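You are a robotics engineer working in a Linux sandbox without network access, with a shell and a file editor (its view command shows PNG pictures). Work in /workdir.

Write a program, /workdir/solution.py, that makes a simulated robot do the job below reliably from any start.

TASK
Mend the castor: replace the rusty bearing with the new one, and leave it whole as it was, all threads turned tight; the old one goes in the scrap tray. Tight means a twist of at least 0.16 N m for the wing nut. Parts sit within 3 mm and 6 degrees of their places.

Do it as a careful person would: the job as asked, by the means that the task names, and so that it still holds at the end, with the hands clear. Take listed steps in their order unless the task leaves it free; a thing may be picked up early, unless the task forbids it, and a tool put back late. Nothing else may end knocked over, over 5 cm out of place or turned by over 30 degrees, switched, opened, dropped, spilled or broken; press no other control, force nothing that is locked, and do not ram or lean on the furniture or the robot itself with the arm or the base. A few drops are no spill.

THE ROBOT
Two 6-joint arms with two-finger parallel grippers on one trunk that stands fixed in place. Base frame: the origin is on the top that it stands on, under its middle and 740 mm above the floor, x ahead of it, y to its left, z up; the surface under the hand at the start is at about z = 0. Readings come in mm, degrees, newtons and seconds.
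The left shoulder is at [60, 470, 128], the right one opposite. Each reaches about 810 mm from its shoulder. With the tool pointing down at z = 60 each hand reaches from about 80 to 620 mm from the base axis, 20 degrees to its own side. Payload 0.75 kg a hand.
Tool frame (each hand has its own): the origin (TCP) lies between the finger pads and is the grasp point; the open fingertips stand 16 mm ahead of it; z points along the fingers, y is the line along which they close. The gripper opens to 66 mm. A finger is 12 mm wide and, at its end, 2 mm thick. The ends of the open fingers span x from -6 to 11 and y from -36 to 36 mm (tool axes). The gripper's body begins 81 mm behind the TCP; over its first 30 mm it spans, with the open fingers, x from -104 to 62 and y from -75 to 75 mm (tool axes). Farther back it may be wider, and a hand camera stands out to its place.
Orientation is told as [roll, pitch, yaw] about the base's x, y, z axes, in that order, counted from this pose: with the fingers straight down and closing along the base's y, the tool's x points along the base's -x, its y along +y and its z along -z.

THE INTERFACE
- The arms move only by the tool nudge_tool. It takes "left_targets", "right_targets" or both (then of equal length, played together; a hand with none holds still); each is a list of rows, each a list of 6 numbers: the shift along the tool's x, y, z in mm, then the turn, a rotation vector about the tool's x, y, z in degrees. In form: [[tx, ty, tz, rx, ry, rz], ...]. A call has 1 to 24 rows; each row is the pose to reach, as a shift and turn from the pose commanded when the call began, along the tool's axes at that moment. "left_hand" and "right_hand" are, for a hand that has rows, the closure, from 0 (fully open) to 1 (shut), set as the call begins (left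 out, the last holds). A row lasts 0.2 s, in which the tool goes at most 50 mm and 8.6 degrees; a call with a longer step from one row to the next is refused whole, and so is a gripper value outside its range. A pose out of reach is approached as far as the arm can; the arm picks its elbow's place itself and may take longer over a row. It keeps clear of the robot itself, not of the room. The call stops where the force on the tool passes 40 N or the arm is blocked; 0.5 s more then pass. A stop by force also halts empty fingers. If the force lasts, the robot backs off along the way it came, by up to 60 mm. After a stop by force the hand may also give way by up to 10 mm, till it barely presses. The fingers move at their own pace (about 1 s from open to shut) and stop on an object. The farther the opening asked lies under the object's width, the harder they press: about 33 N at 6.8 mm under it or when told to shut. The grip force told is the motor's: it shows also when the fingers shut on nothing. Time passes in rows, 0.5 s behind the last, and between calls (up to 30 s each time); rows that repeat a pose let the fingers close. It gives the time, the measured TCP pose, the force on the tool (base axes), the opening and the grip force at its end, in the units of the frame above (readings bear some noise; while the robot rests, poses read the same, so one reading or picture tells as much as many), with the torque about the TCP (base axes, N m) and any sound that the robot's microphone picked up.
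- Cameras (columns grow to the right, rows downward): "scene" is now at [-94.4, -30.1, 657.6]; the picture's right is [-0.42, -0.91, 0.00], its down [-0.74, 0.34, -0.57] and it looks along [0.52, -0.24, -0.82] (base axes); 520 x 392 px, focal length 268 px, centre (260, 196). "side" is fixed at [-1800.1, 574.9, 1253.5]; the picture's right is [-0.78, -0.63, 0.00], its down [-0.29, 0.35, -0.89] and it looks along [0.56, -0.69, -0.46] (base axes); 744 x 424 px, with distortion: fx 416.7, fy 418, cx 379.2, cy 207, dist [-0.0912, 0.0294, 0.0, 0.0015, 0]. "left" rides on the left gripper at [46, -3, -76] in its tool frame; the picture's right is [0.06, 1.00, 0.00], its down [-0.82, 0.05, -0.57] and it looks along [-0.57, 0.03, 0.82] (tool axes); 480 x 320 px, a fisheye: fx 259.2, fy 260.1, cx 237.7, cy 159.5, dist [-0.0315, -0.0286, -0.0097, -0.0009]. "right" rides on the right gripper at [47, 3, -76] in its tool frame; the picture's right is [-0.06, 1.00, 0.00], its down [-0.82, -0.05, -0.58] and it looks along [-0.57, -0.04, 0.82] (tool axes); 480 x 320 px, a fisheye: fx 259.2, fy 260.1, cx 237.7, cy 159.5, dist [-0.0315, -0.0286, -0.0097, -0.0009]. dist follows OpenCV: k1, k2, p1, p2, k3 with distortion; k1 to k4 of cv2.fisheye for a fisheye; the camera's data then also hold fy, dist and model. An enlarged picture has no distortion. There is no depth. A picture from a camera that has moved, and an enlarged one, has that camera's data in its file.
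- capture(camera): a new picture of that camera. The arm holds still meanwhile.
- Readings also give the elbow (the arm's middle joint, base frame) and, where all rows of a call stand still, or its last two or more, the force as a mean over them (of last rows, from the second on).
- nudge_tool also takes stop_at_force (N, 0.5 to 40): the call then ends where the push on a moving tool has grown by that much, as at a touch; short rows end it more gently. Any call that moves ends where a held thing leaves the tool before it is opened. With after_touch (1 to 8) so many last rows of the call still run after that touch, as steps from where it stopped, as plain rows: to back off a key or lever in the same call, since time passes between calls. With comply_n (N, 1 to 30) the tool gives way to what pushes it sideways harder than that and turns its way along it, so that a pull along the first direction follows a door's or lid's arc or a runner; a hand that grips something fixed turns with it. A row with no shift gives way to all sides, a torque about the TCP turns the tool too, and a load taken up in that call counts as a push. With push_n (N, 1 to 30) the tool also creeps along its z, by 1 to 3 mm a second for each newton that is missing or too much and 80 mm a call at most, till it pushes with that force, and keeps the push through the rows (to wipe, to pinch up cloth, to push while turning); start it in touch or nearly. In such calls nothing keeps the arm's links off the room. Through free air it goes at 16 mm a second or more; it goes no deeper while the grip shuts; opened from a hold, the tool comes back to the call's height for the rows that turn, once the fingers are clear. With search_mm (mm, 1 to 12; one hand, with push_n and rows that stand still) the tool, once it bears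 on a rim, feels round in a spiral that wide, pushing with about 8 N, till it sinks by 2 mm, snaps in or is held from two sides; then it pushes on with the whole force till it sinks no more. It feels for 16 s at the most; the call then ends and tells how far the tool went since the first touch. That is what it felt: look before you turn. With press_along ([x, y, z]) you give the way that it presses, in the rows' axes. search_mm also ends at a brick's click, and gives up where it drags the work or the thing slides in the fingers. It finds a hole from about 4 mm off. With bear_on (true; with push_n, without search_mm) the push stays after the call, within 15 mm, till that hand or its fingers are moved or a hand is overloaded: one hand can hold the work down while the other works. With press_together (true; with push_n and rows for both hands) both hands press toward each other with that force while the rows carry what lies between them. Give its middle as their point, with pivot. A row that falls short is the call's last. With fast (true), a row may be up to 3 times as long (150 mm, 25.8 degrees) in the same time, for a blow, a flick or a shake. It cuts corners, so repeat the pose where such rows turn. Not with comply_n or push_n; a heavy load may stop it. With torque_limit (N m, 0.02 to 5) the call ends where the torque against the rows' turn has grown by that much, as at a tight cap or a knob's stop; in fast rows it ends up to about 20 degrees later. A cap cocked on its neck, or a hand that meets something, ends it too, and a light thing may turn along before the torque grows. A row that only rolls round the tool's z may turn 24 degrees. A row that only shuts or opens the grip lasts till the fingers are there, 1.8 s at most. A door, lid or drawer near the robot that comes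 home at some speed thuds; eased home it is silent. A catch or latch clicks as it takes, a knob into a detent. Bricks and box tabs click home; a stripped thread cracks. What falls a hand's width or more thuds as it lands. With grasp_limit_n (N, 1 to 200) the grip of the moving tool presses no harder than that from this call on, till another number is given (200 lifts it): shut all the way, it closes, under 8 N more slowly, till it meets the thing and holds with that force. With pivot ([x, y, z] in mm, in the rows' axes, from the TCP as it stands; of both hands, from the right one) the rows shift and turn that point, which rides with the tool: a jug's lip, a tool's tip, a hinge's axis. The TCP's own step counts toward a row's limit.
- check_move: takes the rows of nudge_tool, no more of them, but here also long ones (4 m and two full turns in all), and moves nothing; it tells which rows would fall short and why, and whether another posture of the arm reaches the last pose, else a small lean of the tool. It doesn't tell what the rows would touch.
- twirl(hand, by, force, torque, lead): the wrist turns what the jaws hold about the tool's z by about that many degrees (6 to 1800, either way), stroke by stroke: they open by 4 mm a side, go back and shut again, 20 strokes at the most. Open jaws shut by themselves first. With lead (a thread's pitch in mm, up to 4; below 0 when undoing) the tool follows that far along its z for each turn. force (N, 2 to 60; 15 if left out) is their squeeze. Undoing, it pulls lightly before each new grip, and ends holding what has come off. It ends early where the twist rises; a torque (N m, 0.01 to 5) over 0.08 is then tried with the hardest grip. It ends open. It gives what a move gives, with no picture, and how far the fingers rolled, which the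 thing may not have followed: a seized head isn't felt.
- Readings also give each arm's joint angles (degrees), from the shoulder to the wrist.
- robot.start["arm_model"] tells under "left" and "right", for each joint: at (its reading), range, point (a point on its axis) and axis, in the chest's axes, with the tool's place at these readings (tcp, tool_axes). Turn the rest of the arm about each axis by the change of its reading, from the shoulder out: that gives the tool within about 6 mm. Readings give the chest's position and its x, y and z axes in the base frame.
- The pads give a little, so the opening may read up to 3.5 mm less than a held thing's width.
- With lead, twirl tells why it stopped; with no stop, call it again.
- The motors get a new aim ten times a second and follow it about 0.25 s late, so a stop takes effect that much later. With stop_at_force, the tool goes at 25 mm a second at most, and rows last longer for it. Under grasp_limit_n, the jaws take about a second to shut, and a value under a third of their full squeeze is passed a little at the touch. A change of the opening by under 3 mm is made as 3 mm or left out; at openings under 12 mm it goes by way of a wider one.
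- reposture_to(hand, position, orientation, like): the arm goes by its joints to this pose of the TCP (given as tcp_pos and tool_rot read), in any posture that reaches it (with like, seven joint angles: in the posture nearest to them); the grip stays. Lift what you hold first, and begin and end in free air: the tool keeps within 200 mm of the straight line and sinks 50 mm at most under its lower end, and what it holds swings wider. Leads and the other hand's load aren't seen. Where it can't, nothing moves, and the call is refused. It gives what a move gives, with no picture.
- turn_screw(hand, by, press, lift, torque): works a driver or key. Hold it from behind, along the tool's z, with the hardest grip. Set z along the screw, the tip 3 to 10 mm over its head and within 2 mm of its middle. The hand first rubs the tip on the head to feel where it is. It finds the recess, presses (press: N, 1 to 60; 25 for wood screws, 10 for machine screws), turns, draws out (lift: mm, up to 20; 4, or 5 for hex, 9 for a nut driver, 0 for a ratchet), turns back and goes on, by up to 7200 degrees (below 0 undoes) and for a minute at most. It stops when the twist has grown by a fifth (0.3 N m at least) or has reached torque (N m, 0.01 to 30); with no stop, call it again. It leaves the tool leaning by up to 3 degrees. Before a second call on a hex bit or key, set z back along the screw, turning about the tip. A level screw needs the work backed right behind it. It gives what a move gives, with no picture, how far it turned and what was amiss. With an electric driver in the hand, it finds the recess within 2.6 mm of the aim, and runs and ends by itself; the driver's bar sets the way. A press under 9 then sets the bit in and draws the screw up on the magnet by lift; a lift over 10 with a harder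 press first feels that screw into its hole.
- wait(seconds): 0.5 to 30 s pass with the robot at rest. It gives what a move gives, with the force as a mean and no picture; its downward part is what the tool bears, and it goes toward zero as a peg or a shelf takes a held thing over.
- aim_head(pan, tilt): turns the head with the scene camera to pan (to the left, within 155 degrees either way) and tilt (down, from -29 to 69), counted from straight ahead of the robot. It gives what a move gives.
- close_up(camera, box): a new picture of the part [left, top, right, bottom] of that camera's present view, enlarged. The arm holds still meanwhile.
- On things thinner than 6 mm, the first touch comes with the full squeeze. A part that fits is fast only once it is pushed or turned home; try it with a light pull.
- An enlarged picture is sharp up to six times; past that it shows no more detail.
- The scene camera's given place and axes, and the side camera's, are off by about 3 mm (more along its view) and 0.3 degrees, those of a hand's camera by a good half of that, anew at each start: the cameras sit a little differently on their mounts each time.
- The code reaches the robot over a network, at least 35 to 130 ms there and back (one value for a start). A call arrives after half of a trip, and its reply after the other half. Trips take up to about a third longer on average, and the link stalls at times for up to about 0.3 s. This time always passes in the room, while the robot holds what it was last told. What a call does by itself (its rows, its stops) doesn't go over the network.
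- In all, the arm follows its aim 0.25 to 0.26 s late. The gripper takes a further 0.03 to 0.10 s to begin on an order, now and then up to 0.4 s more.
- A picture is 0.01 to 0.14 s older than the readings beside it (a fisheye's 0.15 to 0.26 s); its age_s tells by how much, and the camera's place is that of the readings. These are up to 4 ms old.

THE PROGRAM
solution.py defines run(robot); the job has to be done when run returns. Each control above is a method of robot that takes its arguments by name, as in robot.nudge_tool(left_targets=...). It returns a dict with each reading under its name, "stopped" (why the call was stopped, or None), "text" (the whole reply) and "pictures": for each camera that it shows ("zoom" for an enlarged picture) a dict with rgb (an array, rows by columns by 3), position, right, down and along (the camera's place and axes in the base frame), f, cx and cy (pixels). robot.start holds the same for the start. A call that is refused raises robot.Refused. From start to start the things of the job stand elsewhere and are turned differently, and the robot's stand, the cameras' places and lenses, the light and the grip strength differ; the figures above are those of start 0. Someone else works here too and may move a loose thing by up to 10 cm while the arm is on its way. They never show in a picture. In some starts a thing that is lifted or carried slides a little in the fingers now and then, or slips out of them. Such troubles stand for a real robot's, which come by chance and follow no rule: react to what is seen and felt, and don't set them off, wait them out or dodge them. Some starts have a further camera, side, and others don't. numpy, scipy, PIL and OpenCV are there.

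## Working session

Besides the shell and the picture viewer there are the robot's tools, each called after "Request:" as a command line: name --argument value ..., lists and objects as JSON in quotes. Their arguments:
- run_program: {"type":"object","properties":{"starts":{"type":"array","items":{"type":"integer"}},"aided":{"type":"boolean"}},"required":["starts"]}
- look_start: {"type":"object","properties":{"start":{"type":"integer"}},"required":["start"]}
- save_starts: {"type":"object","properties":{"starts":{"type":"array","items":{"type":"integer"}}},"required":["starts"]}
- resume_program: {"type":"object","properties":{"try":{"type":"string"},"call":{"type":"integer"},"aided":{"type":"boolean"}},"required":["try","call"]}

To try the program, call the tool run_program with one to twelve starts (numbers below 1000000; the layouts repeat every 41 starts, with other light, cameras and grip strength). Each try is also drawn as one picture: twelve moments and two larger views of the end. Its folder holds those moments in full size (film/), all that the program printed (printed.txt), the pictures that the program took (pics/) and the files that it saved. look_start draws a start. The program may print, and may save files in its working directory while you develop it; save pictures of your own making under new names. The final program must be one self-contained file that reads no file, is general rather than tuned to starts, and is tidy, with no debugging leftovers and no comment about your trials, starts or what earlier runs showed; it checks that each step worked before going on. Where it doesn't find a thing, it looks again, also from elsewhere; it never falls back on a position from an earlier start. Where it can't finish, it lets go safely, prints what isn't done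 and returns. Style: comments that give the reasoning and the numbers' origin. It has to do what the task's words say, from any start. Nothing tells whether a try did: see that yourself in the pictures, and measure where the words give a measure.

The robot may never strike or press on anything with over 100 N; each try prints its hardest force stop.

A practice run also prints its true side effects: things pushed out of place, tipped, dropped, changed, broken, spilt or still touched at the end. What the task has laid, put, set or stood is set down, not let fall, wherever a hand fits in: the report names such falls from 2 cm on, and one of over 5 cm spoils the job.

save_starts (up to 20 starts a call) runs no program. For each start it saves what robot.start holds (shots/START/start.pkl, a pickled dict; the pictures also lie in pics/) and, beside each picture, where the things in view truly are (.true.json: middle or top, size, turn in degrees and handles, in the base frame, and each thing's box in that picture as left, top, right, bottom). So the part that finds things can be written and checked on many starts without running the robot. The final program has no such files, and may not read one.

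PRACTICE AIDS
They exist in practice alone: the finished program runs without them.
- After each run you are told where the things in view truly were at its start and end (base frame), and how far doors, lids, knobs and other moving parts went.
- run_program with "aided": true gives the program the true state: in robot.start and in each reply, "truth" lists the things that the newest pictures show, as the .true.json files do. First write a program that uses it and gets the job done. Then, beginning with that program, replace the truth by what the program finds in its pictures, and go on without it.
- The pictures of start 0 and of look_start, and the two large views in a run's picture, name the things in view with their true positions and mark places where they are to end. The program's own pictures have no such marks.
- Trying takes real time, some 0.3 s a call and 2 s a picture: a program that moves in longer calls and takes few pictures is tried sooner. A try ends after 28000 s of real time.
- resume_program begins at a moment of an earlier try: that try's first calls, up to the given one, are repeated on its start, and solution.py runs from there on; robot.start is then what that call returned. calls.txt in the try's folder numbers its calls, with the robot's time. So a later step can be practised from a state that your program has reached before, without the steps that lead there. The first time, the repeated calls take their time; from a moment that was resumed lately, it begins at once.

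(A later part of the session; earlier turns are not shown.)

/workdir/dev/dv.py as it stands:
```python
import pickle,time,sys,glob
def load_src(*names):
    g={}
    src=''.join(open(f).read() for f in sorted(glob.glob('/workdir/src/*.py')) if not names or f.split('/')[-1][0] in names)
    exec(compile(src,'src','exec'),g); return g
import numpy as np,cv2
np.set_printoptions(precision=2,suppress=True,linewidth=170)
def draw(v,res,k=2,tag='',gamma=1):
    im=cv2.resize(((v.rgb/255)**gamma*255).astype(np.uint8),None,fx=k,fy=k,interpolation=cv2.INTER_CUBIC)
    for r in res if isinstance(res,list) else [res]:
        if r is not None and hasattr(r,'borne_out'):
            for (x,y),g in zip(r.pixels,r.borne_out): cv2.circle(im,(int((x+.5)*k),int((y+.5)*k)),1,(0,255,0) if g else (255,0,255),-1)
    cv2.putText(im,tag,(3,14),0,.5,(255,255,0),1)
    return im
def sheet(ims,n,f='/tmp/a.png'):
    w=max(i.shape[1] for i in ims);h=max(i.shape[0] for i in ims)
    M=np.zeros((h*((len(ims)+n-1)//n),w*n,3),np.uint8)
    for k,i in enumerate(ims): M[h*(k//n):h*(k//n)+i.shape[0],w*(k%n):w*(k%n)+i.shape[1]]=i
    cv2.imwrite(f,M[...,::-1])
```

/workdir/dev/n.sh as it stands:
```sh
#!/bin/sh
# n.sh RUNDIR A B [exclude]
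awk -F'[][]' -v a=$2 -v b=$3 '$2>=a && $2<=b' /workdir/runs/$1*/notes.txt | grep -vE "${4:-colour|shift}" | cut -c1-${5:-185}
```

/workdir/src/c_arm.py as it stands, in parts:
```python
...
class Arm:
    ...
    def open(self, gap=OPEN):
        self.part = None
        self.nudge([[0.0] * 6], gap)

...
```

```bash
cd /workdir; sed -n 390,760p src/f_job.py
```

```text
            self.fitter.press(force, int(np.clip(before / 3, 6, 14)), way)
            if before - left() < min(8, before / 2):
                if force == most and before - left() < 1:
                    break
                force = min(force + 6, most)
        return left() < 0

    def shed(self):
        """The ring that the held part lay on may cling to it. Rocking them on the stem parts the two."""
        arm, room = self.fitter, self.room
        for below in [part for part in room.stack if abs(part.seat + part.height - arm.part.seat) < 1]:
            for attempt in range(11):
                view, hanging = arm.look(), arm.load()[0] - room.castor - below.height * UP
                lying = self.fit_on_stem(view, below, [room.stack[below]]).quality
                if lying > min(Fit.GOOD, self.fit_on_stem(view, below, [hanging]).quality):
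                    break
                if attempt == 10:
                    raise Mishap(f"the {below.name} clings to the {arm.part.name}")
                # Higher up the stem they can be tilted more, but the ring isn't to slide down far.
                if attempt > 1 and hanging[2] < below.seat + 32:
                    arm.line(arm.pose()[0] + 10 * UP, speed=40)
                angle = min(10 + 2 * attempt, 16) * LEVEL[attempt % 2]
                arm.nudge([[0, 0, 0, *angle * share] for share in (0.5, 1, 1, 0.5, 0, -0.5, -1, -1, -0.5, 0, 0)],
                          pivot=TIP.tolist())

    def poise(self, place, heading):
        """Bring the held part's foot to a place over the stem, as closely as the camera can tell."""
        arm = self.fitter
        for _ in range(4):
            arm.reach(*arm.pose_for_load(place, heading), 0.6, 4, rest=1)
            self.check_grip(1.5)
            miss = arm.load()[0] - place
            if norm(miss * FLAT) < 0.9 and abs(miss[2]) < 3:
                return
        if norm(miss * FLAT) > 2:
            raise Mishap(f"the {arm.part.name} can't be lined up")

    def check_grip(self, play=2.0):
        """Sight the castor, and make sure that the held part still sits square in the fingers."""
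        arm = self.fitter
        if not any(self.sight(play).load_seen for _ in range(2)):
            arm.askew = True
        if arm.askew:
            raise Mishap(f"the {arm.part.name} has turned in the fingers")

    def thread_on(self, top, aim, heading):
        """Lead the held part's bore over something whose top is at this height and offset."""
        arm, place = self.fitter, self.room.castor + aim * FLAT
        tight = arm.part is NEW
        for _ in range(3):
            self.poise(place + (top + 6) * UP, heading)
            # If it misses, this is how far the soft arm is bent: some 10 N.
            arm.line(*arm.pose_for_load(place + (top - 10) * UP, heading), speed=20)
            # The bores have hardly a millimetre's play, and catch on the first turn of the thread.
            # If the arm has strayed by more than its chamfer, though, a push would only tip the part.
            if arm.load()[0][2] > top - 5.5 and norm((arm.load()[0] - place) * FLAT) < 2.6:
                arm.press(14 if tight else 6, rows=2, search_mm=4)
                arm.relax()
                self.check_grip()
            at, axes = arm.load()
            entered = at[2] < top - 4.5 or tight and at[2] < top and norm((at - place) * FLAT) < 1.5
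            if entered and tilt_of(axes[:, 2]) < 12:
                return
            self.draw_off()
        raise Mishap(f"the {arm.part.name} doesn't go on")

    def put_on(self):
        arm, room = self.fitter, self.room
        part, heading = arm.part, arm.heading(room.castor)
        self.go_over_stem(*self.gate_pose() if part is NUT else arm.pose_for_load(room.castor + self.GATE * UP, heading))
        self.check_grip(3.0)
        self.thread_on(STEM_TOP, np.zeros(3), heading)
        if part is NUT:
            arm.press(3, rows=5)
            arm.relax()
            room.wings, self.tight = bearing_of(arm.load()[1][:, 0]), False
            return self.let_go(THREAD_END, part)
        if part is BUMPER:
            self.thread_on(SLEEVE.seat + SLEEVE.height, room.stack[SLEEVE], heading)
        # The grip passes on some 15 N at the most; what sticks harder is pressed home afterwards.
        self.force_along(-UP, 4, lambda: arm.load()[0][2] - part.seat - 2.5, most=16)
        arm.press(3, rows=6)
        arm.relax()
        if arm.load()[0][2] > STEM_TOP - 12:
            self.check_grip()  # so near the top, the stem doesn't keep it from tipping
        return self.let_go(max(arm.load()[0][2], part.seat), part)

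    def press_home(self, part):
        """Press a part that sticks down to its seat, with a fingertip on its top on each side of the stem."""
        arm, room = self.fitter, self.room
        heading, top = arm.heading(room.castor), room.stack[part][2] + part.height
        if norm((arm.tip() - room.castor) * FLAT) > 15:
            self.go_over_stem(*self.gate_pose())
            self.gauge(part, play=3.0)
            return
        lean = self.least_lean(top + 8)
        R, heel = tool_axes(heading, lean), TIP + [min(lean, 4), 0, 0]  # leaning, the tips bear with one corner
        over = room.castor + (top + 8) * UP - R @ heel
        arm.reach(over, R, 2, 2, rest=1)
        # A cocked ring is pressed toward its high side: by 3 mm at the 12 degrees that its bore allows.
        arm.reach(over - 15 * self.gauge(part).R[:, 2] * FLAT, R, [1.2, 1.2, 5], 4)
        arm.open(part.solids[0].outline[:, 0].min() + part.radius)
        # Asked to go on past the seat, this ends with the hardest push, which leaves no gap under the part.
        self.force_along(-UP, 8, lambda: arm.tip()[2] - part.seat - part.height + 8, most=28)
        arm.relax()
        height = max(arm.tip()[2] - part.height, part.seat)
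        arm.line(arm.pose()[0] + 12 * UP)
        self.let_go(height, part)
        if not self.seated(part) and room.stack[part][2] + part.height > top - 2:
            # It is jammed rather than tight: off with it, and on again.
            self.grip_on_stem(part)
            self.draw_off()

    def let_go(self, height, part):
        arm = self.fitter
        self.room.stack[part] = height * UP
        arm.open()
        if not part.winged:
            arm.line(arm.pose()[0] + min(30, self.GATE - arm.tip()[2]) * UP, rest=2)
        self.gauge(part)

    # ----- The wing nut -----

    def nut_pose(self, spin):
        room = self.room
        R = tool_axes(self.fitter.heading(room.castor), self.least_lean(), spin)
        return room.castor + room.stack[NUT] + NUT.hold * UP - R @ NUT.pinch, R

    def spin(self):
        """How far the wrist is rolled, clockwise from above."""
        arm = self.fitter
        return wrap(arm.heading(self.room.castor) - bearing_of(-arm.pose()[1][:, 0]))

    def approach_nut(self):
        """Come down with the open fingers on both sides of the nut, which they clear at any roll."""
        arm = self.fitter
        if norm(arm.pose()[0] - self.nut_pose(0)[0]) > 12:
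            self.go_over_stem(*self.gate_pose())
            self.gauge(NUT, play=3.0)
            arm.reach(*self.nut_pose(0), 2, 3, rest=1)
            self.gauge(NUT)

    def square_spin(self, sense, least):
        """The roll at which the fingers close square to the wings, counted in that sense, from `least` on."""
        return (sense * (self.fitter.heading(self.room.castor) - self.room.wings) - least) % 180 + least

    def grip_nut(self, spin):
        """Grip the hub between the wings. It is high enough for the fingers to be 3 mm up or down."""
        arm, room = self.fitter, self.room
        arm.roll(spin - self.spin())
        arm.reach(*self.nut_pose(spin), [2, 2, 3], 5, rest=1)
        arm.take(NUT, room.castor + room.stack[NUT], rot(z=room.wings))

    def leave_nut(self, sense, spin):
        """Let go of the nut, which was gripped at that roll of the wrist, and see where it has got to."""
        arm, room = self.fitter, self.room
        turned = self.spin() - spin
        arm.open()
        room.wings -= turned
        room.stack[NUT] = room.stack[NUT] - turned / 360 * PITCH * UP
        arm.roll(-sense * 88 - self.spin())
        self.gauge(NUT, spins=sense * np.array([0, 25, 50]))  # the fingers may slip till they bear on the wings

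    def stroke(self, sense, **options):
        """Turn the nut by up to half a turn, clockwise for a sense of 1.

        On a tight nut the fingers slip by 40 degrees till they bear on the wings, and 25 more build up
        the twist. To have that within the wrist's 110 degrees, the hub may be gripped ahead of square.
        """
        start = max(self.square_spin(sense, -135), -110)
        self.grip_nut(sense * start)
        stopped = self.turn_nut(sense * max(88 - start, 65), **options)
        self.leave_nut(sense, sense * start)
        return stopped

    def turn_nut(self, angle, pace=22.5, **options):
        arm, calls = self.fitter, int(abs(angle) / pace / 24) + 1
        return any(arm.roll(angle / calls, -angle / calls / 360 * PITCH, pace, **options) for _ in range(calls))

    def pull_nut(self):
        """Turn the wings into line with the hand, and try whether a light pull takes the nut off."""
        arm, room = self.fitter, self.room
        spin = self.square_spin(1, -75)
        self.grip_nut(spin)
        arm.roll(-spin)
        before = arm.tip()[2]
        arm.press(8, rows=4, way=UP)
        if arm.tip()[2] > before + 7:
            del room.stack[NUT]
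            return True
        arm.relax()
        self.leave_nut(-1, spin)
        return False

    def unscrew(self):
        self.approach_nut()
        self.tight = False
        for _ in range(22):
            if self.room.stack[NUT][2] > THREAD_END - PITCH / 2 and self.pull_nut():
                return self.draw_off()
            self.stroke(-1)
        raise Mishap("the wing nut doesn't come off")

    def tighten(self):
        """Tight is where the twist stops the wrist twice running, and the nut is seen to have stayed put."""
        room, stopped = self.room, False
        self.approach_nut()
        for _ in range(28):
            before, wings = stopped, room.wings
            # The wrist follows a quarter of a second late: go slowly where the nut may seat.
            near = room.stack[NUT][2] < NUT.seat + 1.5
            stopped = self.stroke(1, pace=4 if near else 22.5, torque_limit=self.TIGHT)
            if before and stopped and abs(room.wings - wings) < 12:
                if not self.seated(NUT):
                    self.stroke(-1)
                    raise Mishap("the wing nut binds before it is down")
                self.tight = True
                return
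        raise Mishap("the wing nut doesn't get tight")

    # ----- The order of things -----

    def holder(self, part):
        return next((arm for arm in self.arms if arm.part is part), None)

    def is_done(self, part, goal):
        room = self.room
        if goal == self.CASTOR:
            return self.seated(part) and (self.tight or part is not NUT)
        return part in room.lying and room.in_tray(room.lying[part][0]) == (goal == self.SCRAP)

    def advance(self, part, goal):
        """Take a part one step nearer to its goal, from wherever it is."""
        room, arm = self.room, self.holder(part)
        if part in room.stack and part is NUT:
            self.tighten() if goal == self.CASTOR else self.unscrew()
        elif part in room.stack and goal == self.CASTOR:
            self.press_home(part)
        elif part in room.stack:
            self.grip_on_stem(part)
            self.draw_off()
        elif part in room.lying:
            end = room.tray[0] if goal == self.SCRAP else room.castor
            self.pick_up(part, sorted(self.arms, key=lambda a: norm(a.chain.shoulder - end)))
        elif not arm:
            self.find_again(part)
        elif goal == self.CASTOR and arm is self.fitter and not arm.askew:
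            self.put_on()
        elif goal == self.SCRAP and self.way_down(arm, room.tray[0]) is not None:
            self.set_down(arm, room.tray[0])
        else:
            other = next(a for a in self.arms if a is not arm)
            self.set_down(arm, *self.free_spot(arm, other if goal == self.SCRAP else self.fitter))

    def find_again(self, part):
        """Look where the fitter is, if that is at the stem; then over the table; and then at the stem."""
        self.searches += 1
        if self.searches > 5:
            raise Impasse(f"the {part.name} is nowhere to be seen")
        if norm((self.fitter.tip() - self.room.castor) * FLAT) > 20:
            self.take_stock()
        if part in self.loose_parts():
            self.go_over_stem(*self.gate_pose())
            self.room.stack[part] = part.seat * UP
            try:
                self.gauge(part, play=3.0)
            except Mishap:
                self.room.stack.pop(part, None)
                self.go_home(self.fitter)
                raise
        self.searches = 0

    def withdraw(self):
        """After a mishap: open empty hands, and lift them straight out of wherever they are."""
        for arm in self.arms:
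            if arm.part in self.room.stack or not arm.part and arm.gap() < OPEN - 3:
                arm.open()
            if self.room.castor is not None and norm((arm.tip() - self.room.castor) * FLAT) < 20:
                if arm.part:
                    self.draw_off()
                else:
                    arm.roll(-self.spin())
                    arm.line(*self.gate_pose())
            elif arm.tip()[2] < self.HOVER - 10:
                arm.line(arm.pose()[0] + (self.HOVER - arm.tip()[2]) * UP)

    def persist(self, done, step, what):
        """Take steps till it is done. Even by way of the other hand, that needs no more than five."""
        trouble, mishaps = None, 0
        for _ in range(40):
            try:
                if trouble:
                    self.withdraw()
                if done():
                    return
                trouble = None
                step()
            except Mishap as mishap:
                print(f"{what}: {mishap}")
                trouble, mishaps = mishap, mishaps + 1
                if mishaps == 14:
                    break
        raise Impasse(f"{what}: {trouble or 'it gets no further'}")

    def begin(self):
        self.take_stock()
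        if self.loose_parts() or not self.room.tray:
            raise Mishap("the new bearing or the scrap tray can't be seen")
        self.meet_castor()

    def work(self):
        while self.steps:
            part, goal = self.steps[0]
            self.persist(lambda: self.is_done(part, goal), lambda: self.advance(part, goal), f"Putting the {part.name} {goal}")
            del self.steps[0]

    def review(self):
        """A last look, with the hands clear: someone may have moved the scrap or its tray meanwhile."""
        self.withdraw()
        room, view = self.room, next(self.head_views())
        self.find_tray(view)
        place, axes = last = room.lying.pop(OLD)
        middle = place + axes @ OLD.middle
        if self.identify(self.close_up(view, middle, 60), OLD, middle) or not self.search_view(view, OLD):
            room.lying[OLD] = last  # it is still there, or hidden from the head
        self.reviewed = True

    def mend(self):
        self.persist(lambda: self.room.tray and self.fitter.errors and not self.loose_parts(), self.begin, "Looking round")
        for _ in range(3):
            self.work()
            self.reviewed = False
            self.persist(lambda: self.reviewed, self.review, "Looking the work over")
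            if self.is_done(OLD, self.SCRAP):
                return
            self.steps = [(OLD, self.SCRAP)]
        raise Impasse("the rusty bearing doesn't stay in the tray")

    def give_up(self):
        """Put down whatever the hands hold, on a free place if that can be done, and take them away."""
        for attempt, arm in itertools.product(range(4), self.arms):
            with contextlib.suppress(Mishap, Impasse):
                if arm.part and attempt == 3:
                    for _ in range(5):
                        arm.press(3, rows=24)  # down to whatever is below, by up to 80 mm a call
                    arm.open()
                self.withdraw()
                if arm.part:
                    self.set_down(arm, *self.free_spot(arm, arm))
                self.go_home(arm)

    def carry_out(self):
        try:
            self.mend()
            print("The castor is mended, and the rusty bearing lies in the scrap tray.")
        except Impasse as impasse:
            self.give_up()
            print(f"Given up: {impasse}.")
            for part, goal in self.steps:
                print(f"Not done: putting the {part.name} {goal}" + " and tightening it" * (part is NUT and goal == self.CASTOR))


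def run(robot):
    Job(robot).carry_out()
```

```bash
cd /workdir; ls dev; cat dev/mk.sh dev/m.sh dev/x_drop.py; ls runs/068_start125 | head -20
```

```text
arm.py
base.py
col.py
dv.py
e1.py
e10.py
e11.py
e12.py
e13.py
e14.py
e15.py
e2.py
e3.py
e4.py
e5.py
e6.py
e7.py
e8.py
e9.py
ed.py
ex.py
full.py
hooks.py
kin.py
m.sh
mk.sh
mod.py
n.sh
off.py
refine.py
show.py
src_bak1
src_bak2
src_bak3
src_exp
tip.py
tip2.py
v1.py
v2.py
v3.py
v4.py
v5.py
v6.py
variant.txt
vis.py
x1.py
x2.py
x3.py
x_drop.py
x_flip.py
x_hunt.py
x_one.py
x_piv.py
x_seek.py
x_twist.py
#!/bin/sh
# mk.sh [RUN CALL] [extra.py]
cd /workdir; cat src/*.py dev/hooks.py dev/full.py > solution.py
if [ -n "$2" ]; then echo "RESUME=('$1',$2)" >> solution.py; [ -n "$3" ] && cat dev/$3 >> solution.py; else echo "RESUME=None" >> solution.py; [ -n "$1" ] && cat dev/$1 >> solution.py; fi
python -c "import runpy; runpy.run_path('solution.py')['run']" && python -m pyflakes solution.py 2>/dev/null | head -5
#!/bin/sh
# compact notes: m.sh RUN A B [more exclusions] [lines]
/workdir/dev/n.sh $1 $2 $3 "colour|shift|find_tray|trim<${4:+|$4}" 230 | sed -E 's/Tz [-0-9.]* //; s/moved \[[^]]*\] //; s/ +/ /g; s/\(the readings.*//; s/; the commanded.*//' | cut -c1-150 | head -${5:-60}
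PLAN={}; LEFT={NUT:3,WASHER:1,BUMPER:1,SLEEVE:1,COVER:1,RACE:1,OLD:1,NEW:1}; RNG=[None]; TAKES={}
_take=Arm.take
def _t(s,part,place,axes):
    _take(s,part,place,axes); PLAN.pop(part,None)
    if LEFT[part] and not s.askew and (place[2]<50 or part is not NUT and RNG[0].random()<.5 or part is OLD): PLAN[part]=int(RNG[0].integers(3,26))
Arm.take=_t
_play=Arm.play
def _pl(s,path,rest=0,**o):
    if s.part in PLAN and sys._getframe(2).f_code.co_name in('travel','pick_up'):
        n=PLAN[s.part]
        if n<len(path):
            if n: _play(s,path[:n])
            part,s.part=s.part,None; del PLAN[part]; LEFT[part]-=1
            note('DROP',part.name,s.tip()); s.drive(path[n:n+5],gap=min(s.gap()+12,66))
            raise Mishap('dropped '+str(s.tip().round(0)))
        PLAN[s.part]-=len(path)
    _play(s,path,rest,**o)
Arm.play=_pl
def main(J):
    RNG[0]=np.random.default_rng(int(abs(J.link.state['left_tcp_pos'][0]*1000+J.link.state['right_tcp_pos'][1]*10)))
    J.carry_out()
calls.txt
ck.pkl
film
film.png
log.pkl
notes.txt
pics
printed.txt
solution.py
```

```bash
cd /workdir; cat dev/hooks.py dev/full.py dev/show.py | cut -c1-220; grep -E "STEP|MISHAP|DROP" runs/068_start125/notes.txt | cut -c1-130 | tail -42
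```

```text
import pickle,time,traceback,sys,glob,os
np.set_printoptions(precision=1,suppress=True,linewidth=170)
LOG=[]; TRUTH={}; NCALL=[0]; NOTES=[]
def note(*a): NOTES.append('[%d] '%NCALL[0]+' '.join(('%.2f'%x if isinstance(x,float) else str(x)) for x in a))
def callers(k=2,n=3):
    f=sys._getframe(k); o=[]
    while f and len(o)<n:
        if f.f_code.co_name[0] not in '<_' and f.f_code.co_name not in('look','picture','close_up','nudge','drive','play','find_pose','fit_on_stem'): o.append(f.f_code.co_name)
        f=f.f_back
    return '<'.join(o)
_call=Link.__call__
def _c(s,control,**k):
    o=_call(s,control,**k); NCALL[0]+=1
    for t in o.get('truth',[]): TRUTH[t['name']]=t
    if o.get('stopped'): note('STOP',o['stopped'])
    for l in o.get('text','').split('\n'):
        if 'sound' in l.lower() or 'hear' in l.lower(): note('SOUND',l[:150])
    return o
Link.__call__=_c
_nudge=Arm.nudge
def _n(s,rows,gap=None,**k):
    try: return _nudge(s,rows,gap,**k)
    finally: note('   ',s.side[0],callers(2,2),len(rows),'tip',s.tip(),'F',s.reading('contact_force').round(0),'Tz',float(s.reading('ft_torque')[2]),'gap',s.gap(),'j7 %.0f'%s.reading('joint angles')[6],k.get('push_n','')
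Arm.nudge=_n
_pic=Link.picture
def _p(s,camera,box=None):
    v=_pic(s,camera,box)
    v.rec=dict(n=NCALL[0],camera=camera,rgb=cv2.imencode('.jpg',v.rgb,[1,96])[1],f=v.f,c=v.c,dist=v.dist,p0=v.p.copy(),R0=v.R.copy(),fits=[],tag=callers(2,2),hue=v.mat_hue,truth={k:dict(t) for k,t in TRUTH.items()},st={a
    v.rec['i']=len(LOG); LOG.append(v.rec); return v
Link.picture=_p
_fit=Fit.__init__
FIRST=range(find_pose.__code__.co_firstlineno,find_pose.__code__.co_firstlineno+3)
def _f(s,view,shape,p,R,play,turn,pivot=(0,0,0)):
    _fit(s,view,shape,p,R,play,turn,pivot)
    part=[q for q in [OLD,NEW]+KEPT if q.shape is shape]; name=part[0].name if part else type(shape.solids[0][0] if hasattr(shape,'solids') else shape).__name__
    t=TRUTH.get(name)
    if not(s.quality<.5 and (callers(2,1)=='identify' or sys._getframe(1).f_lineno not in FIRST)): note('  fit',view.rec['i'] if hasattr(view,'rec') else '',callers(2,2),name,'q',float(s.quality),'moved',s.moved,'p',s.p,
    if hasattr(view,'rec'):
        view.rec.update(p=view.p.copy(),R=view.R.copy())
        view.rec['fits'].append(dict(name=name,p=s.p,R=s.R,p0=np.array(p,float),R0=R,vp=view.p.copy(),vR=view.R.copy(),quality=s.quality,moved=s.moved,pixels=getattr(s,'pixels',None),borne_out=getattr(s,'borne_out',None)
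Fit.__init__=_f
_cor=Arm.correct
def _k(s,view,fit,place,*a,**k): _cor(s,view,fit,place,*a,**k); note('  shift',s.side[0],s.shift,rotvec(s.skew))
Arm.correct=_k
_like=Scout.looks_like
def _l(view,part,fit):
    o=_like(view,part,fit); top=part.solids[0].outline[:,1].max(); P=fit.p+(circle(0.85*part.solids[0].outline[:,0].max(),36)+0.9*top*UP)@fit.R.T; P=P[view.shows(P)]
    if len(P): c=np.median(view.colour(P),0); note('  colour',view.camera,part.name,o,*map(float,c),'share',float(hue_is(view.colour(P),part.hue).mean()))
    return o
Scout.looks_like=staticmethod(_l)
def tag(t): LOG[-1]['tag']=t
def save():
    pickle.dump(LOG,open('log.pkl','wb')); open('notes.txt','w').write('\n'.join(NOTES)+'\n')
import io
class Pk(pickle.Pickler):
    def persistent_id(s,o): return ('part',o.name) if isinstance(o,Part) else ('robot',) if o is ROBOT[0] else None
class Upk(pickle.Unpickler):
    def persistent_load(s,i): return ROBOT[0] if i[0]=='robot' else [p for p in [OLD,NEW]+KEPT if p.name==i[1]][0]
ROBOT=[None]; CK={}
def state_of(J):
    A=lambda a:{k:v for k,v in vars(a).items() if k not in('link','chain')}
    d=dict(arms=[A(a) for a in J.arms],room={k:v for k,v in vars(J.room).items() if not k.startswith('to_')},maps=MAPS[-2:],hues=J.link.mat_hues,state={k:v for k,v in J.link.state.items() if k not in('pictures',)},
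           job={k:v for k,v in vars(J).items() if k not in('link','room','arms','fitter')},fitter=J.fitter and J.fitter.side,truth=TRUTH)
    b=io.BytesIO(); Pk(b).dump(d); return b.getvalue()
MAPS=[]
_dist=Chart.distances
def _d(s,mask): MAPS.append((s.low,s.cell,np.packbits(mask),mask.shape)); return _dist(s,mask)
Chart.distances=_d
def restore(robot,run,n):
    d=Upk(io.BytesIO(pickle.load(open(glob.glob('/workdir/runs/%s*/ck.pkl'%run)[0],'rb'))[n])).load()
    import types
    st={**d['state'],**robot.start}; st['arm_model']=d['state']['arm_model']; J=Job(types.SimpleNamespace(start={**st,**{k:d['state'][k] for k in('chest position','chest axes')}})); J.link.robot=robot; J.link.mat_hues=d[
    for a,x in zip(J.arms,d['arms']): vars(a).update(x)
    vars(J.room).update(d['room']); vars(J).update(d['job']); J.fitter=d['fitter'] and [a for a in J.arms if a.side==d['fitter']][0]; TRUTH.update(d['truth'])
    J.room.to_clutter,J.room.to_bulk=[Chart.distances(types.SimpleNamespace(low=l,cell=c),np.unpackbits(m)[:sh[0]*sh[1]].reshape(sh)>0) for l,c,m,sh in d['maps']]
    NCALL[0]=n; return J
_adv=Job.advance
def _a(J,part,goal):
    CK[NCALL[0]]=state_of(J); where='held' if J.holder(part) else 'stem' if part in J.room.stack else 'lying' if part in J.room.lying else 'lost'
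    note('== STEP',part.name,where,'->',goal,'t %.0f'%J.link.state['clock'],'cpu %.0f'%time.process_time()); return _adv(J,part,goal)
Job.advance=_a
_mi=Mishap.__init__
def _m(s,*a): _mi(s,*a); note('!! MISHAP',*a,callers(2,4))
Mishap.__init__=_m
def run(robot):
    ROBOT[0]=robot; t0=time.time(); J=None
    for t in robot.start.get('truth',[]): TRUTH[t['name']]=t
    try:
        J=restore(robot,*RESUME) if RESUME else Job(robot)
        main(J)
    except Exception: traceback.print_exc(file=sys.stdout,limit=-4)
    if J: print('left',[(p.name,g) for p,g in J.steps[:1]],'calls',NCALL[0],'pics',len(LOG),'real %.0f'%(time.time()-t0),'cpu %.0f'%time.process_time())
    save(); pickle.dump(CK,open('ck.pkl','wb'))
def main(J): J.carry_out()
from dv import *
import re,types
def load(run):
    L=pickle.load(open(glob.glob(f'/workdir/runs/{run}*/log.pkl')[0],'rb'))
    for r in L: r['rgb']=cv2.imdecode(r['rgb'],1)
    return L
if __name__=='__main__':
    L=load(sys.argv[1]); pat=sys.argv[2]; n=int(sys.argv[3]) if len(sys.argv)>3 else 3; k=float(sys.argv[4]) if len(sys.argv)>4 else 1; fits=len(sys.argv)<6
    ims=[]
    for i,r in enumerate(L):
        if re.search(pat,f"{i}#{r['tag']}#{r['camera']}#{r['n']}"):
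            F=[types.SimpleNamespace(**f) for f in r['fits'] if f['borne_out'] is not None] if fits else []
            ims.append(draw(types.SimpleNamespace(rgb=r['rgb']),F[-2:],k,f"{i} {r['tag']} c{r['n']} "+' '.join('%.2f'%f.quality for f in F),.75))
    sheet(ims,n)
[526] == STEP steel sleeve held -> on the castor t 862 cpu 40
[544] !! MISHAP the steel sleeve has turned in the fingers check_grip<poise<thread_on<put_on
[545] == STEP steel sleeve held -> on the castor t 887 cpu 42
[558] == STEP steel sleeve lying -> on the castor t 908 cpu 42
[570] == STEP steel sleeve held -> on the castor t 926 cpu 43
[583] !! MISHAP the steel sleeve has turned in the fingers check_grip<poise<thread_on<put_on
[584] == STEP steel sleeve held -> on the castor t 946 cpu 44
[597] == STEP steel sleeve lying -> on the castor t 966 cpu 46
[608] == STEP steel sleeve held -> on the castor t 984 cpu 46
[621] !! MISHAP the steel sleeve has turned in the fingers check_grip<poise<thread_on<put_on
[622] == STEP steel sleeve held -> on the castor t 1003 cpu 47
[636] == STEP steel sleeve lying -> on the castor t 1025 cpu 48
[644] == STEP steel sleeve held -> on the castor t 1038 cpu 48
[657] !! MISHAP the steel sleeve has turned in the fingers check_grip<poise<thread_on<put_on
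[658] == STEP steel sleeve held -> on the castor t 1057 cpu 50
[672] == STEP steel sleeve lying -> on the castor t 1078 cpu 51
[684] == STEP steel sleeve held -> on the castor t 1097 cpu 51
[697] !! MISHAP the steel sleeve has turned in the fingers check_grip<poise<thread_on<put_on
[698] == STEP steel sleeve held -> on the castor t 1118 cpu 53
[711] == STEP steel sleeve lying -> on the castor t 1138 cpu 54
[723] == STEP steel sleeve held -> on the castor t 1156 cpu 54
[741] !! MISHAP the steel sleeve has turned in the fingers check_grip<poise<thread_on<put_on
[742] == STEP steel sleeve held -> on the castor t 1182 cpu 56
[756] == STEP steel sleeve lying -> on the castor t 1204 cpu 57
[767] == STEP steel sleeve held -> on the castor t 1221 cpu 58
[780] !! MISHAP the steel sleeve has turned in the fingers check_grip<poise<thread_on<put_on
[781] == STEP steel sleeve held -> on the castor t 1242 cpu 59
[794] == STEP steel sleeve lying -> on the castor t 1263 cpu 60
[806] == STEP steel sleeve held -> on the castor t 1281 cpu 60
[819] !! MISHAP the steel sleeve has turned in the fingers check_grip<poise<thread_on<put_on
[820] == STEP steel sleeve held -> on the castor t 1300 cpu 62
[833] == STEP steel sleeve lying -> on the castor t 1320 cpu 63
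[844] == STEP steel sleeve held -> on the castor t 1338 cpu 64
[857] !! MISHAP the steel sleeve has turned in the fingers check_grip<poise<thread_on<put_on
[858] == STEP steel sleeve held -> on the castor t 1357 cpu 65
[871] == STEP steel sleeve lying -> on the castor t 1378 cpu 66
[883] == STEP steel sleeve held -> on the castor t 1396 cpu 67
[896] !! MISHAP the steel sleeve has turned in the fingers check_grip<poise<thread_on<put_on
[897] == STEP steel sleeve held -> on the castor t 1415 cpu 67
[911] == STEP steel sleeve lying -> on the castor t 1436 cpu 69
[924] == STEP steel sleeve held -> on the castor t 1456 cpu 69
[937] !! MISHAP the steel sleeve has turned in the fingers check_grip<poise<thread_on<put_on
```

```bash
cd /workdir; grep -E "STEP|MISHAP|DROP" runs/068_start125/notes.txt | cut -c1-130 | awk -F'[][]' '$2>=440 && $2<=530'; dev/m.sh 068_start125 458 500 "" 70
```

```text
[440] == STEP dust cover lying -> on the castor t 730 cpu 32
[453] == STEP dust cover held -> on the castor t 750 cpu 32
[455] DROP dust cover [334.2  96.5 248.4]
[456] !! MISHAP dropped [352.  73. 242.] swing<travel<go_over_stem<put_on
[458] == STEP dust cover lost -> on the castor t 758 cpu 32
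[459] == STEP steel sleeve lying -> on the castor t 758 cpu 34
[470] == STEP steel sleeve held -> on the castor t 776 cpu 34
[472] DROP steel sleeve [352.8  84.5 247.2]
[473] !! MISHAP dropped [349.  71. 255.] swing<travel<go_over_stem<put_on
[476] == STEP steel sleeve lost -> on the castor t 786 cpu 34
[477] !! MISHAP the steel sleeve isn't on the stem gauge<find_again<advance<persist
[478] == STEP steel sleeve lost -> on the castor t 792 cpu 36
[482] == STEP steel sleeve lying -> on the castor t 793 cpu 36
[494] == STEP steel sleeve held -> on the castor t 810 cpu 37
[502] !! MISHAP the steel sleeve has turned in the fingers check_grip<poise<thread_on<put_on
[503] == STEP steel sleeve held -> on the castor t 825 cpu 38
[516] == STEP steel sleeve lying -> on the castor t 845 cpu 39
[526] == STEP steel sleeve held -> on the castor t 862 cpu 40
[458] l line<withdraw 2 tip [350.6 72. 243.6] F [ 10. -11. 6.] gap 66.10 j7 0 
[458] == STEP dust cover lost -> on the castor t 758 cpu 32
[459] fit 91 sight<gauge Turned q 0.88 p [348.7 69.4 0.3] tilt 1.0
[459] fit 91 gauge<find_again dust cover q 0.52 p [349.1 73.4 144.6] tilt 3.1 TRUE [398.0, 160.0, 6.0] 0.00 -92.00 180
[459] fit 91 gauge<find_again dust cover q 0.52 p [349.1 73.4 144.6] tilt 3.1 TRUE [398.0, 160.0, 6.0] 0.00 -92.00 180
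[459] fit 91 gauge<find_again dust cover q 0.51 p [348.7 73.7 148.6] tilt 3.6 TRUE [398.0, 160.0, 6.0] 0.00 -92.00 180
[459] fit 91 sight<gauge Turned q 0.68 p [348.9 72.9 0. ] tilt 0.0
[459] == STEP steel sleeve lying -> on the castor t 758 cpu 34
[460] l swing<travel 8 tip [294.2 148.7 257.2] F [ 7. -8. 5.] gap 66.10 j7 0 
[461] l swing<travel 15 tip [438.8 207.9 74.1] F [ 0. -1. 4.] gap 66.10 j7 0 
[462] fit 92 spot_lying<pick_up steel sleeve q 0.77 p [441.6 208. -0.2] tilt 0.1 TRUE [441.0, 203.0, 15.0] 0.00 -70.00 0
[463] l line<reach 6 tip [439.4 209. 36. ] F [ 1. -2. 3.] gap 66.10 j7 0 
[465] fit 93 pick_up<advance steel sleeve q 0.84 p [439.8 209. 1.3] tilt 0.2 TRUE [441.0, 203.0, 15.0] 0.00 -70.00 0
[467] l line<reach 4 tip [442.1 207.5 14.7] F [ 1. -1. 4.] gap 66.10 j7 0 
[469] l take<pick_up 1 tip [441.8 208.6 13.2] F [ 1. -1. 3.] gap 20.70 j7 0 
[470] l line<pick_up 6 tip [440.9 210.6 68.5] F [ 0. 0. -7.] gap 20.70 j7 0 
[470] == STEP steel sleeve held -> on the castor t 776 cpu 34
[471] l swing<travel 9 tip [367.8 258.6 141. ] F [ 8. -5. 0.] gap 20.70 j7 0 
[472] l swing<travel 10 tip [352.8 84.5 247.2] F [-8. 10. -7.] gap 20.70 j7 0 
[472] DROP steel sleeve [352.8 84.5 247.2]
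[473] SOUND heard: thud
[473] l swing<travel 2 tip [348.8 71.5 255.5] F [-7. 11. -7.] gap 32.80 j7 -0 
[473] !! MISHAP dropped [349. 71. 255.] swing<travel<go_over_stem<put_on
[474] l open<withdraw 1 tip [348.9 71.9 255.6] F [-3. 6. -4.] gap 65.80 j7 -0 
[475] l roll<withdraw 1 tip [348.3 71.2 255.9] F [-0. 1. 0.] gap 65.80 j7 -0 
[476] l line<withdraw 3 tip [348.6 70.8 246.3] F [ 9. -12. 7.] gap 65.80 j7 0 
[476] == STEP steel sleeve lost -> on the castor t 786 cpu 34
[477] fit 94 sight<gauge Turned q 0.63 p [350.5 72.5 -0.2] tilt 0.3
[477] fit 94 sight<gauge Turned q 0.63 p [350.4 72.7 -0.6] tilt 0.2
[477] fit 94 sight<gauge Turned q 0.63 p [350.3 72.7 -0.7] tilt 0.2
[477] fit 94 sight<gauge Turned q 0.58 p [357.5 63.8 -12.5] tilt 4.0
[477] fit 94 sight<gauge Turned q 0.69 p [358.2 61.9 -12.7] tilt 4.5
[477] !! MISHAP the steel sleeve isn't on the stem gauge<find_again<advance<persist
[478] l swing<travel 18 tip [234.8 379.6 305. ] F [3. 0. 4.] gap 65.80 j7 2 
[478] == STEP steel sleeve lost -> on the castor t 792 cpu 36
[482] fit 97 identify<search_view steel sleeve q 0.89 p [464.7 272.7 1.2] tilt 0.4 TRUE [465.0, 269.0, 15.0] 0.00 105.00 180
[482] fit 97 identify<search_view steel sleeve q 0.88 p [465. 272.9 0.9] tilt 0.4 TRUE [465.0, 269.0, 15.0] 0.00 105.00 180
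[482] == STEP steel sleeve lying -> on the castor t 793 cpu 36
[483] l swing<travel 17 tip [462.9 276.4 68.4] F [-9. 4. -0.] gap 65.80 j7 1 
[484] fit 98 spot_lying<pick_up steel sleeve q 0.81 p [464.2 273.9 1.1] tilt 0.4 TRUE [465.0, 269.0, 15.0] 0.00 105.00 180
[485] l line<reach 6 tip [467.5 272.6 39.5] F [ 2. -2. 4.] gap 65.80 j7 1 
[487] fit 99 pick_up<advance steel sleeve q 0.82 p [464.8 273.7 0.7] tilt 0.3 TRUE [465.0, 269.0, 15.0] 0.00 105.00 180
[490] l line<reach 4 tip [467.8 272.7 14.4] F [ 1. -0. 4.] gap 65.80 j7 1 
[493] l take<pick_up 1 tip [462.6 274.8 11.4] F [-8. 3. 0.] gap 21.00 j7 0 
[494] l line<pick_up 6 tip [461. 275.2 68.1] F [-0. 0. -7.] gap 21.00 j7 0 
[494] == STEP steel sleeve held -> on the castor t 810 cpu 37
[495] l swing<travel 7 tip [462.5 268.5 149.5] F [ 0. -1. -6.] gap 21.00 j7 0 
[496] l swing<travel 15 tip [350.2 76.8 255.2] F [-7. 9. -7.] gap 21.00 j7 0 
[497] fit 100 check_load<sight steel sleeve q 0.82 p [352.2 75. 243.3] tilt 2.2 TRUE [348.0, 79.0, 247.0] 230.00 76.00 173
[497] fit 100 sight<check_grip Turned q 0.62 p [350.5 71.1 0. ] tilt 0.5
[497] fit 100 sight<check_grip Turned q 0.60 p [351.4 70.4 0. ] tilt 0.9
[497] fit 100 sight<check_grip Turned q 0.60 p [352. 69.6 0.1] tilt 1.3
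[497] fit 100 sight<check_grip Turned q 0.62 p [353.8 67.2 0.2] tilt 2.4
[497] fit 100 sight<check_grip Turned q 0.61 p [354.1 66.9 0.2] tilt 2.6
[498] l line<reach 5 tip [345.6 71.3 235. ] F [ 7. -12. 6.] gap 21.00 j7 0 
```

```bash
cd /workdir; dev/m.sh 068_start125 498 503 "" 40; cd dev; python show.py 068_start125 '^(91|100|101|102|103|104)#' 3 1.0
```

```text
[498] l line<reach 5 tip [345.6 71.3 235. ] F [ 7. -12. 6.] gap 21.00 j7 0 
[502] fit 101 check_load<sight steel sleeve q 0.50 p [348.8 75.5 218.5] tilt 3.9 TRUE [345.0, 77.0, 222.0] 203.00 55.00 152
[502] fit 101 check_load<sight steel sleeve q 0.67 p [351.5 73.6 220. ] tilt 14.4 TRUE [345.0, 77.0, 222.0] 203.00 55.00 152
[502] fit 101 check_load<sight steel sleeve q 0.82 p [352.5 69.5 220.4] tilt 21.1 TRUE [345.0, 77.0, 222.0] 203.00 55.00 152
[502] fit 101 sight<check_grip Turned q 0.67 p [349.4 73.6 -0. ] tilt 0.4
[502] !! MISHAP the steel sleeve has turned in the fingers check_grip<poise<thread_on<put_on
[503] l line<reach 4 tip [345.4 80.7 239.3] F [-8. 10. -8.] gap 19.60 j7 0 
[503] == STEP steel sleeve held -> on the castor t 825 cpu 38
```

View /tmp/a.png

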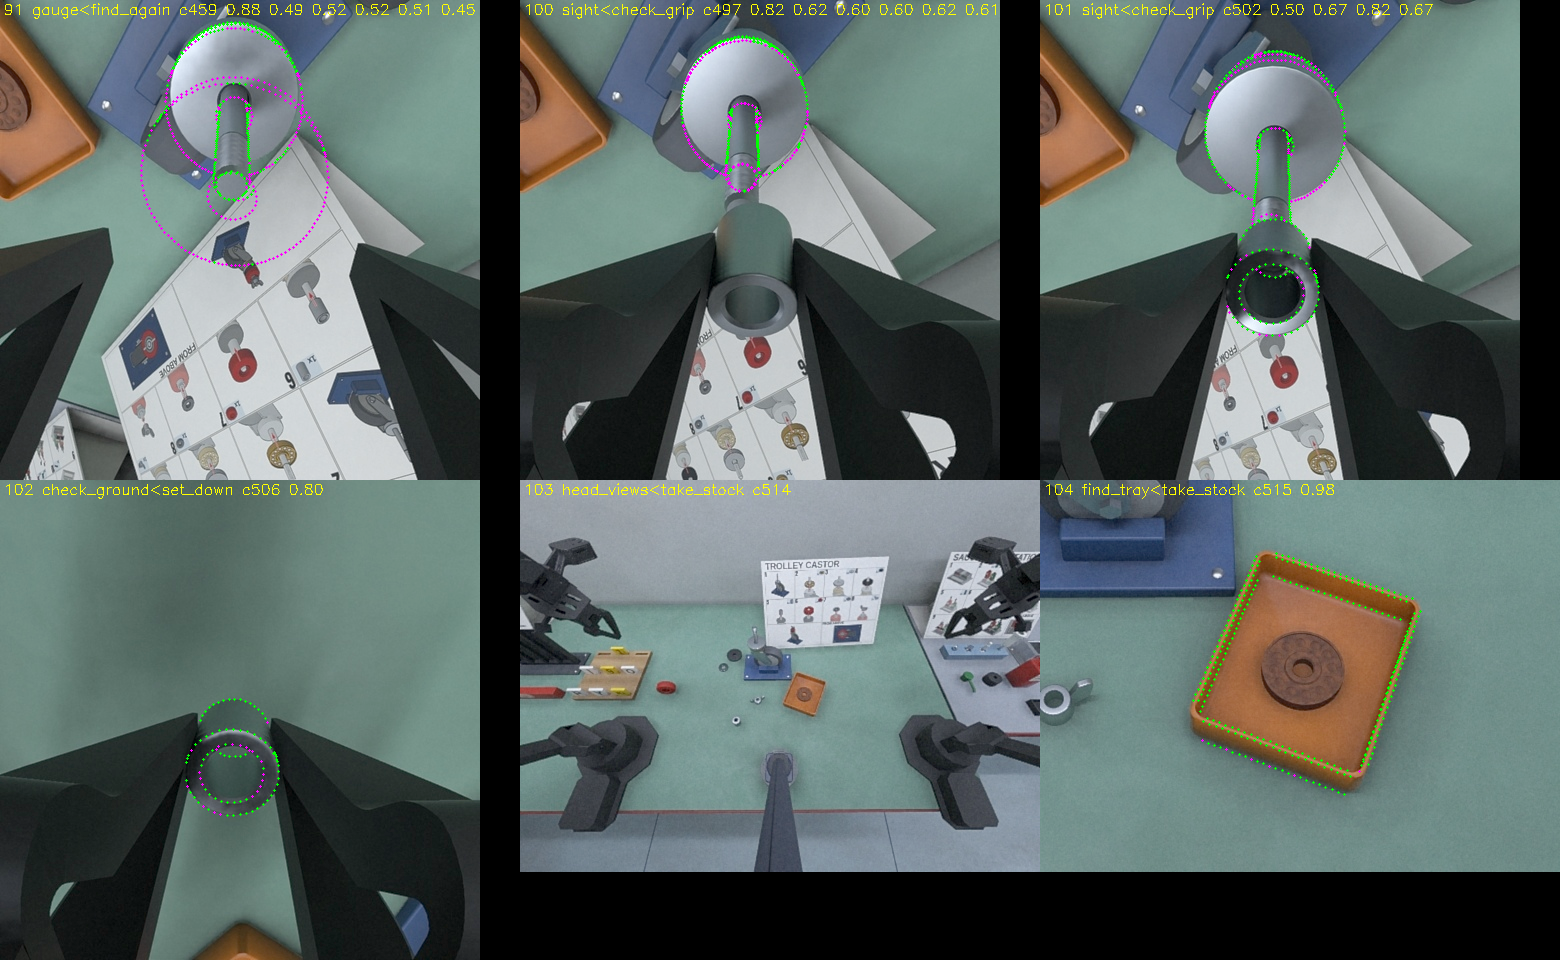

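```bash
cd /workdir; cat > /tmp/q.py <<'E'
import re,glob,collections,numpy as np
Q=collections.defaultdict(dict)
for f in glob.glob('runs/06[128]*/notes.txt')+glob.glob('runs/060*/notes.txt'):
    for l in open(f):
        m=re.match(r'\[(\d+)\]\s+fit (\d+) gauge<(\w+) (.*?) q ([\d.]+)',l)
        if m and m[3] in('grip_on_stem','approach_nut','let_go','find_again','leave_nut'):
            k=(m[4],m[3]); Q[k][(f,m[2])]=max(Q[k].get((f,m[2]),0),float(m[5]))
for k in sorted(Q):
    v=np.sort(list(Q[k].values())); print(k,len(v),v[:5],np.median(v))
E
python /tmp/q.py
```

```text
('dust cover', 'find_again') 1 [0.52] 0.52
('dust cover', 'grip_on_stem') 17 [0.87 0.87 0.88 0.88 0.88] 0.89
('dust cover', 'let_go') 14 [0.73 0.88 0.92 0.92 0.93] 0.95
('new bearing', 'find_again') 1 [0.9] 0.9
('new bearing', 'grip_on_stem') 1 [0.84] 0.84
('new bearing', 'let_go') 33 [0.66 0.77 0.79 0.83 0.84] 0.9
('red bumper', 'grip_on_stem') 18 [0.91 0.91 0.93 0.93 0.93] 0.94
('red bumper', 'let_go') 12 [0.75 0.84 0.84 0.85 0.86] 0.86
('rusty bearing', 'find_again') 2 [0.97 0.98] 0.975
('rusty bearing', 'grip_on_stem') 31 [0.84 0.85 0.86 0.87 0.87] 0.92
('steel sleeve', 'grip_on_stem') 18 [0.84 0.86 0.89 0.9  0.91] 0.93
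('steel sleeve', 'let_go') 13 [0.68 0.8  0.82 0.85 0.86] 0.87
('thick washer', 'grip_on_stem') 18 [0.8  0.81 0.82 0.82 0.83] 0.855
('thick washer', 'let_go') 12 [0.77 0.83 0.84 0.88 0.88] 0.89
('top race', 'find_again') 1 [0.62] 0.62
('top race', 'grip_on_stem') 18 [0.88 0.89 0.89 0.89 0.9 ] 0.92
('top race', 'let_go') 15 [0.54 0.78 0.87 0.87 0.89] 0.9
('wing nut', 'approach_nut') 72 [0.59 0.59 0.6  0.61 0.61] 0.73
('wing nut', 'find_again') 1 [0.59] 0.59
('wing nut', 'leave_nut') 600 [0.53 0.57 0.58 0.58 0.58] 0.71
('wing nut', 'let_go') 10 [0.61 0.67 0.68 0.68 0.68] 0.685
```

```bash
cd /workdir; grep -E "STEP|MISHAP|DROP" runs/068_start126/notes.txt | cut -c1-130 | awk -F'[][]' '$2>=930 && $2<=1010'; dev/m.sh 068_start126 985 1000 "" 50
```

```text
[949] == STEP wing nut lying -> on the castor t 1547 cpu 118
[961] !! MISHAP the fingers are 15 mm apart on the wing nut take<pick_up<advance<persist
[963] == STEP wing nut lying -> on the castor t 1569 cpu 119
[973] == STEP wing nut held -> on the castor t 1582 cpu 119
[975] DROP wing nut [299.6 138.6 254.1]
[976] !! MISHAP dropped [341.  79. 248.] swing<travel<go_over_stem<put_on
[979] == STEP wing nut lost -> on the castor t 1591 cpu 119
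[980] !! MISHAP the wing nut isn't on the stem gauge<find_again<advance<persist
[981] == STEP wing nut lost -> on the castor t 1598 cpu 122
[985] == STEP wing nut lying -> on the castor t 1599 cpu 126
[987] !! MISHAP the wing nut isn't where it lay spot_lying<pick_up<advance<persist
[987] == STEP wing nut lost -> on the castor t 1607 cpu 134
[992] == STEP wing nut lying -> on the castor t 1620 cpu 138
[994] !! MISHAP the wing nut isn't where it lay spot_lying<pick_up<advance<persist
[994] == STEP wing nut lost -> on the castor t 1629 cpu 146
[999] == STEP wing nut lying -> on the castor t 1642 cpu 150
[1001] !! MISHAP the wing nut isn't where it lay spot_lying<pick_up<advance<persist
[1001] == STEP wing nut lost -> on the castor t 1650 cpu 157
[1006] == STEP wing nut lying -> on the castor t 1663 cpu 162
[1008] !! MISHAP the wing nut isn't where it lay spot_lying<pick_up<advance<persist
[1008] == STEP wing nut lost -> on the castor t 1671 cpu 169
[985] fit 188 identify<search_view wing nut q 0.67 p [330.2 210.8 17.5] tilt 132.3 yaw 18 TRUE [330.0, 203.0, 10.0] -7.00 -162.00 133
[985] fit 188 identify<search_view wing nut q 0.65 p [330. 210.8 17.6] tilt 132.0 yaw 18 TRUE [330.0, 203.0, 10.0] -7.00 -162.00 133
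[985] fit 188 identify<search_view wing nut q 0.66 p [330.1 210.9 17.4] tilt 132.2 yaw 18 TRUE [330.0, 203.0, 10.0] -7.00 -162.00 133
[985] == STEP wing nut lying -> on the castor t 1599 cpu 126
[986] l swing<travel 17 tip [333.1 197. 60.7] F [ 2. -0. 4.] gap 65.90 j7 -31 
[987] fit 189 spot_lying<pick_up wing nut q 0.13 p [329.8 211.2 18. ] tilt 132.0 yaw 15 TRUE [330.0, 203.0, 10.0] -7.00 -162.00 133
[987] fit 189 spot_lying<pick_up wing nut q 0.70 p [318.2 216.5 16.3] tilt 134.7 yaw 15 TRUE [330.0, 203.0, 10.0] -7.00 -162.00 133
[987] fit 189 spot_lying<pick_up wing nut q 0.71 p [318.2 216.5 16.3] tilt 134.8 yaw 15 TRUE [330.0, 203.0, 10.0] -7.00 -162.00 133
[987] fit 189 identify<spot_lying wing nut q 0.67 p [318.2 216.7 16.5] tilt 134.2 yaw 15 TRUE [330.0, 203.0, 10.0] -7.00 -162.00 133
[987] fit 189 identify<spot_lying wing nut q 0.71 p [318.2 216.6 16.3] tilt 134.6 yaw 15 TRUE [330.0, 203.0, 10.0] -7.00 -162.00 133
[987] !! MISHAP the wing nut isn't where it lay spot_lying<pick_up<advance<persist
[987] == STEP wing nut lost -> on the castor t 1607 cpu 134
[988] l swing<travel 17 tip [236.9 378.5 301.9] F [-1. -1. -7.] gap 65.90 j7 2 
[992] fit 192 identify<search_view wing nut q 0.66 p [330.2 210.9 17.6] tilt 132.5 yaw 18 TRUE [330.0, 203.0, 10.0] -7.00 -162.00 133
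[992] fit 192 identify<search_view wing nut q 0.65 p [329.9 210.8 17.6] tilt 132.2 yaw 18 TRUE [330.0, 203.0, 10.0] -7.00 -162.00 133
[992] fit 192 identify<search_view wing nut q 0.66 p [330.2 210.9 17.5] tilt 132.6 yaw 18 TRUE [330.0, 203.0, 10.0] -7.00 -162.00 133
[992] == STEP wing nut lying -> on the castor t 1620 cpu 138
[993] l swing<travel 17 tip [337.6 193.9 68.6] F [ 2. -0. 4.] gap 65.90 j7 -32 
[994] fit 193 spot_lying<pick_up wing nut q 0.08 p [330.2 210.1 17.7] tilt 131.9 yaw 19 TRUE [330.0, 203.0, 10.0] -7.00 -162.00 133
[994] fit 193 spot_lying<pick_up wing nut q 0.73 p [317.7 216.6 16.4] tilt 134.8 yaw 15 TRUE [330.0, 203.0, 10.0] -7.00 -162.00 133
[994] fit 193 spot_lying<pick_up wing nut q 0.74 p [317.8 216.6 16.4] tilt 134.9 yaw 15 TRUE [330.0, 203.0, 10.0] -7.00 -162.00 133
[994] fit 193 identify<spot_lying wing nut q 0.66 p [317.7 216.7 16.4] tilt 134.2 yaw 15 TRUE [330.0, 203.0, 10.0] -7.00 -162.00 133
[994] fit 193 identify<spot_lying wing nut q 0.71 p [317.7 216.6 16.4] tilt 134.8 yaw 15 TRUE [330.0, 203.0, 10.0] -7.00 -162.00 133
[994] !! MISHAP the wing nut isn't where it lay spot_lying<pick_up<advance<persist
[994] == STEP wing nut lost -> on the castor t 1629 cpu 146
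[995] l swing<travel 17 tip [237.1 379.7 304.2] F [ 0. -0. -4.] gap 65.90 j7 3 
[999] fit 196 identify<search_view wing nut q 0.67 p [330.3 210.9 17.5] tilt 132.5 yaw 18 TRUE [330.0, 203.0, 10.0] -7.00 -162.00 133
[999] fit 196 identify<search_view wing nut q 0.65 p [330. 210.9 17.5] tilt 132.0 yaw 18 TRUE [330.0, 203.0, 10.0] -7.00 -162.00 133
[999] fit 196 identify<search_view wing nut q 0.67 p [330.2 210.9 17.4] tilt 132.5 yaw 18 TRUE [330.0, 203.0, 10.0] -7.00 -162.00 133
[999] == STEP wing nut lying -> on the castor t 1642 cpu 150
[1000] l swing<travel 17 tip [339.7 193.8 67.1] F [ 2. -1. 4.] gap 65.90 j7 -32 
```

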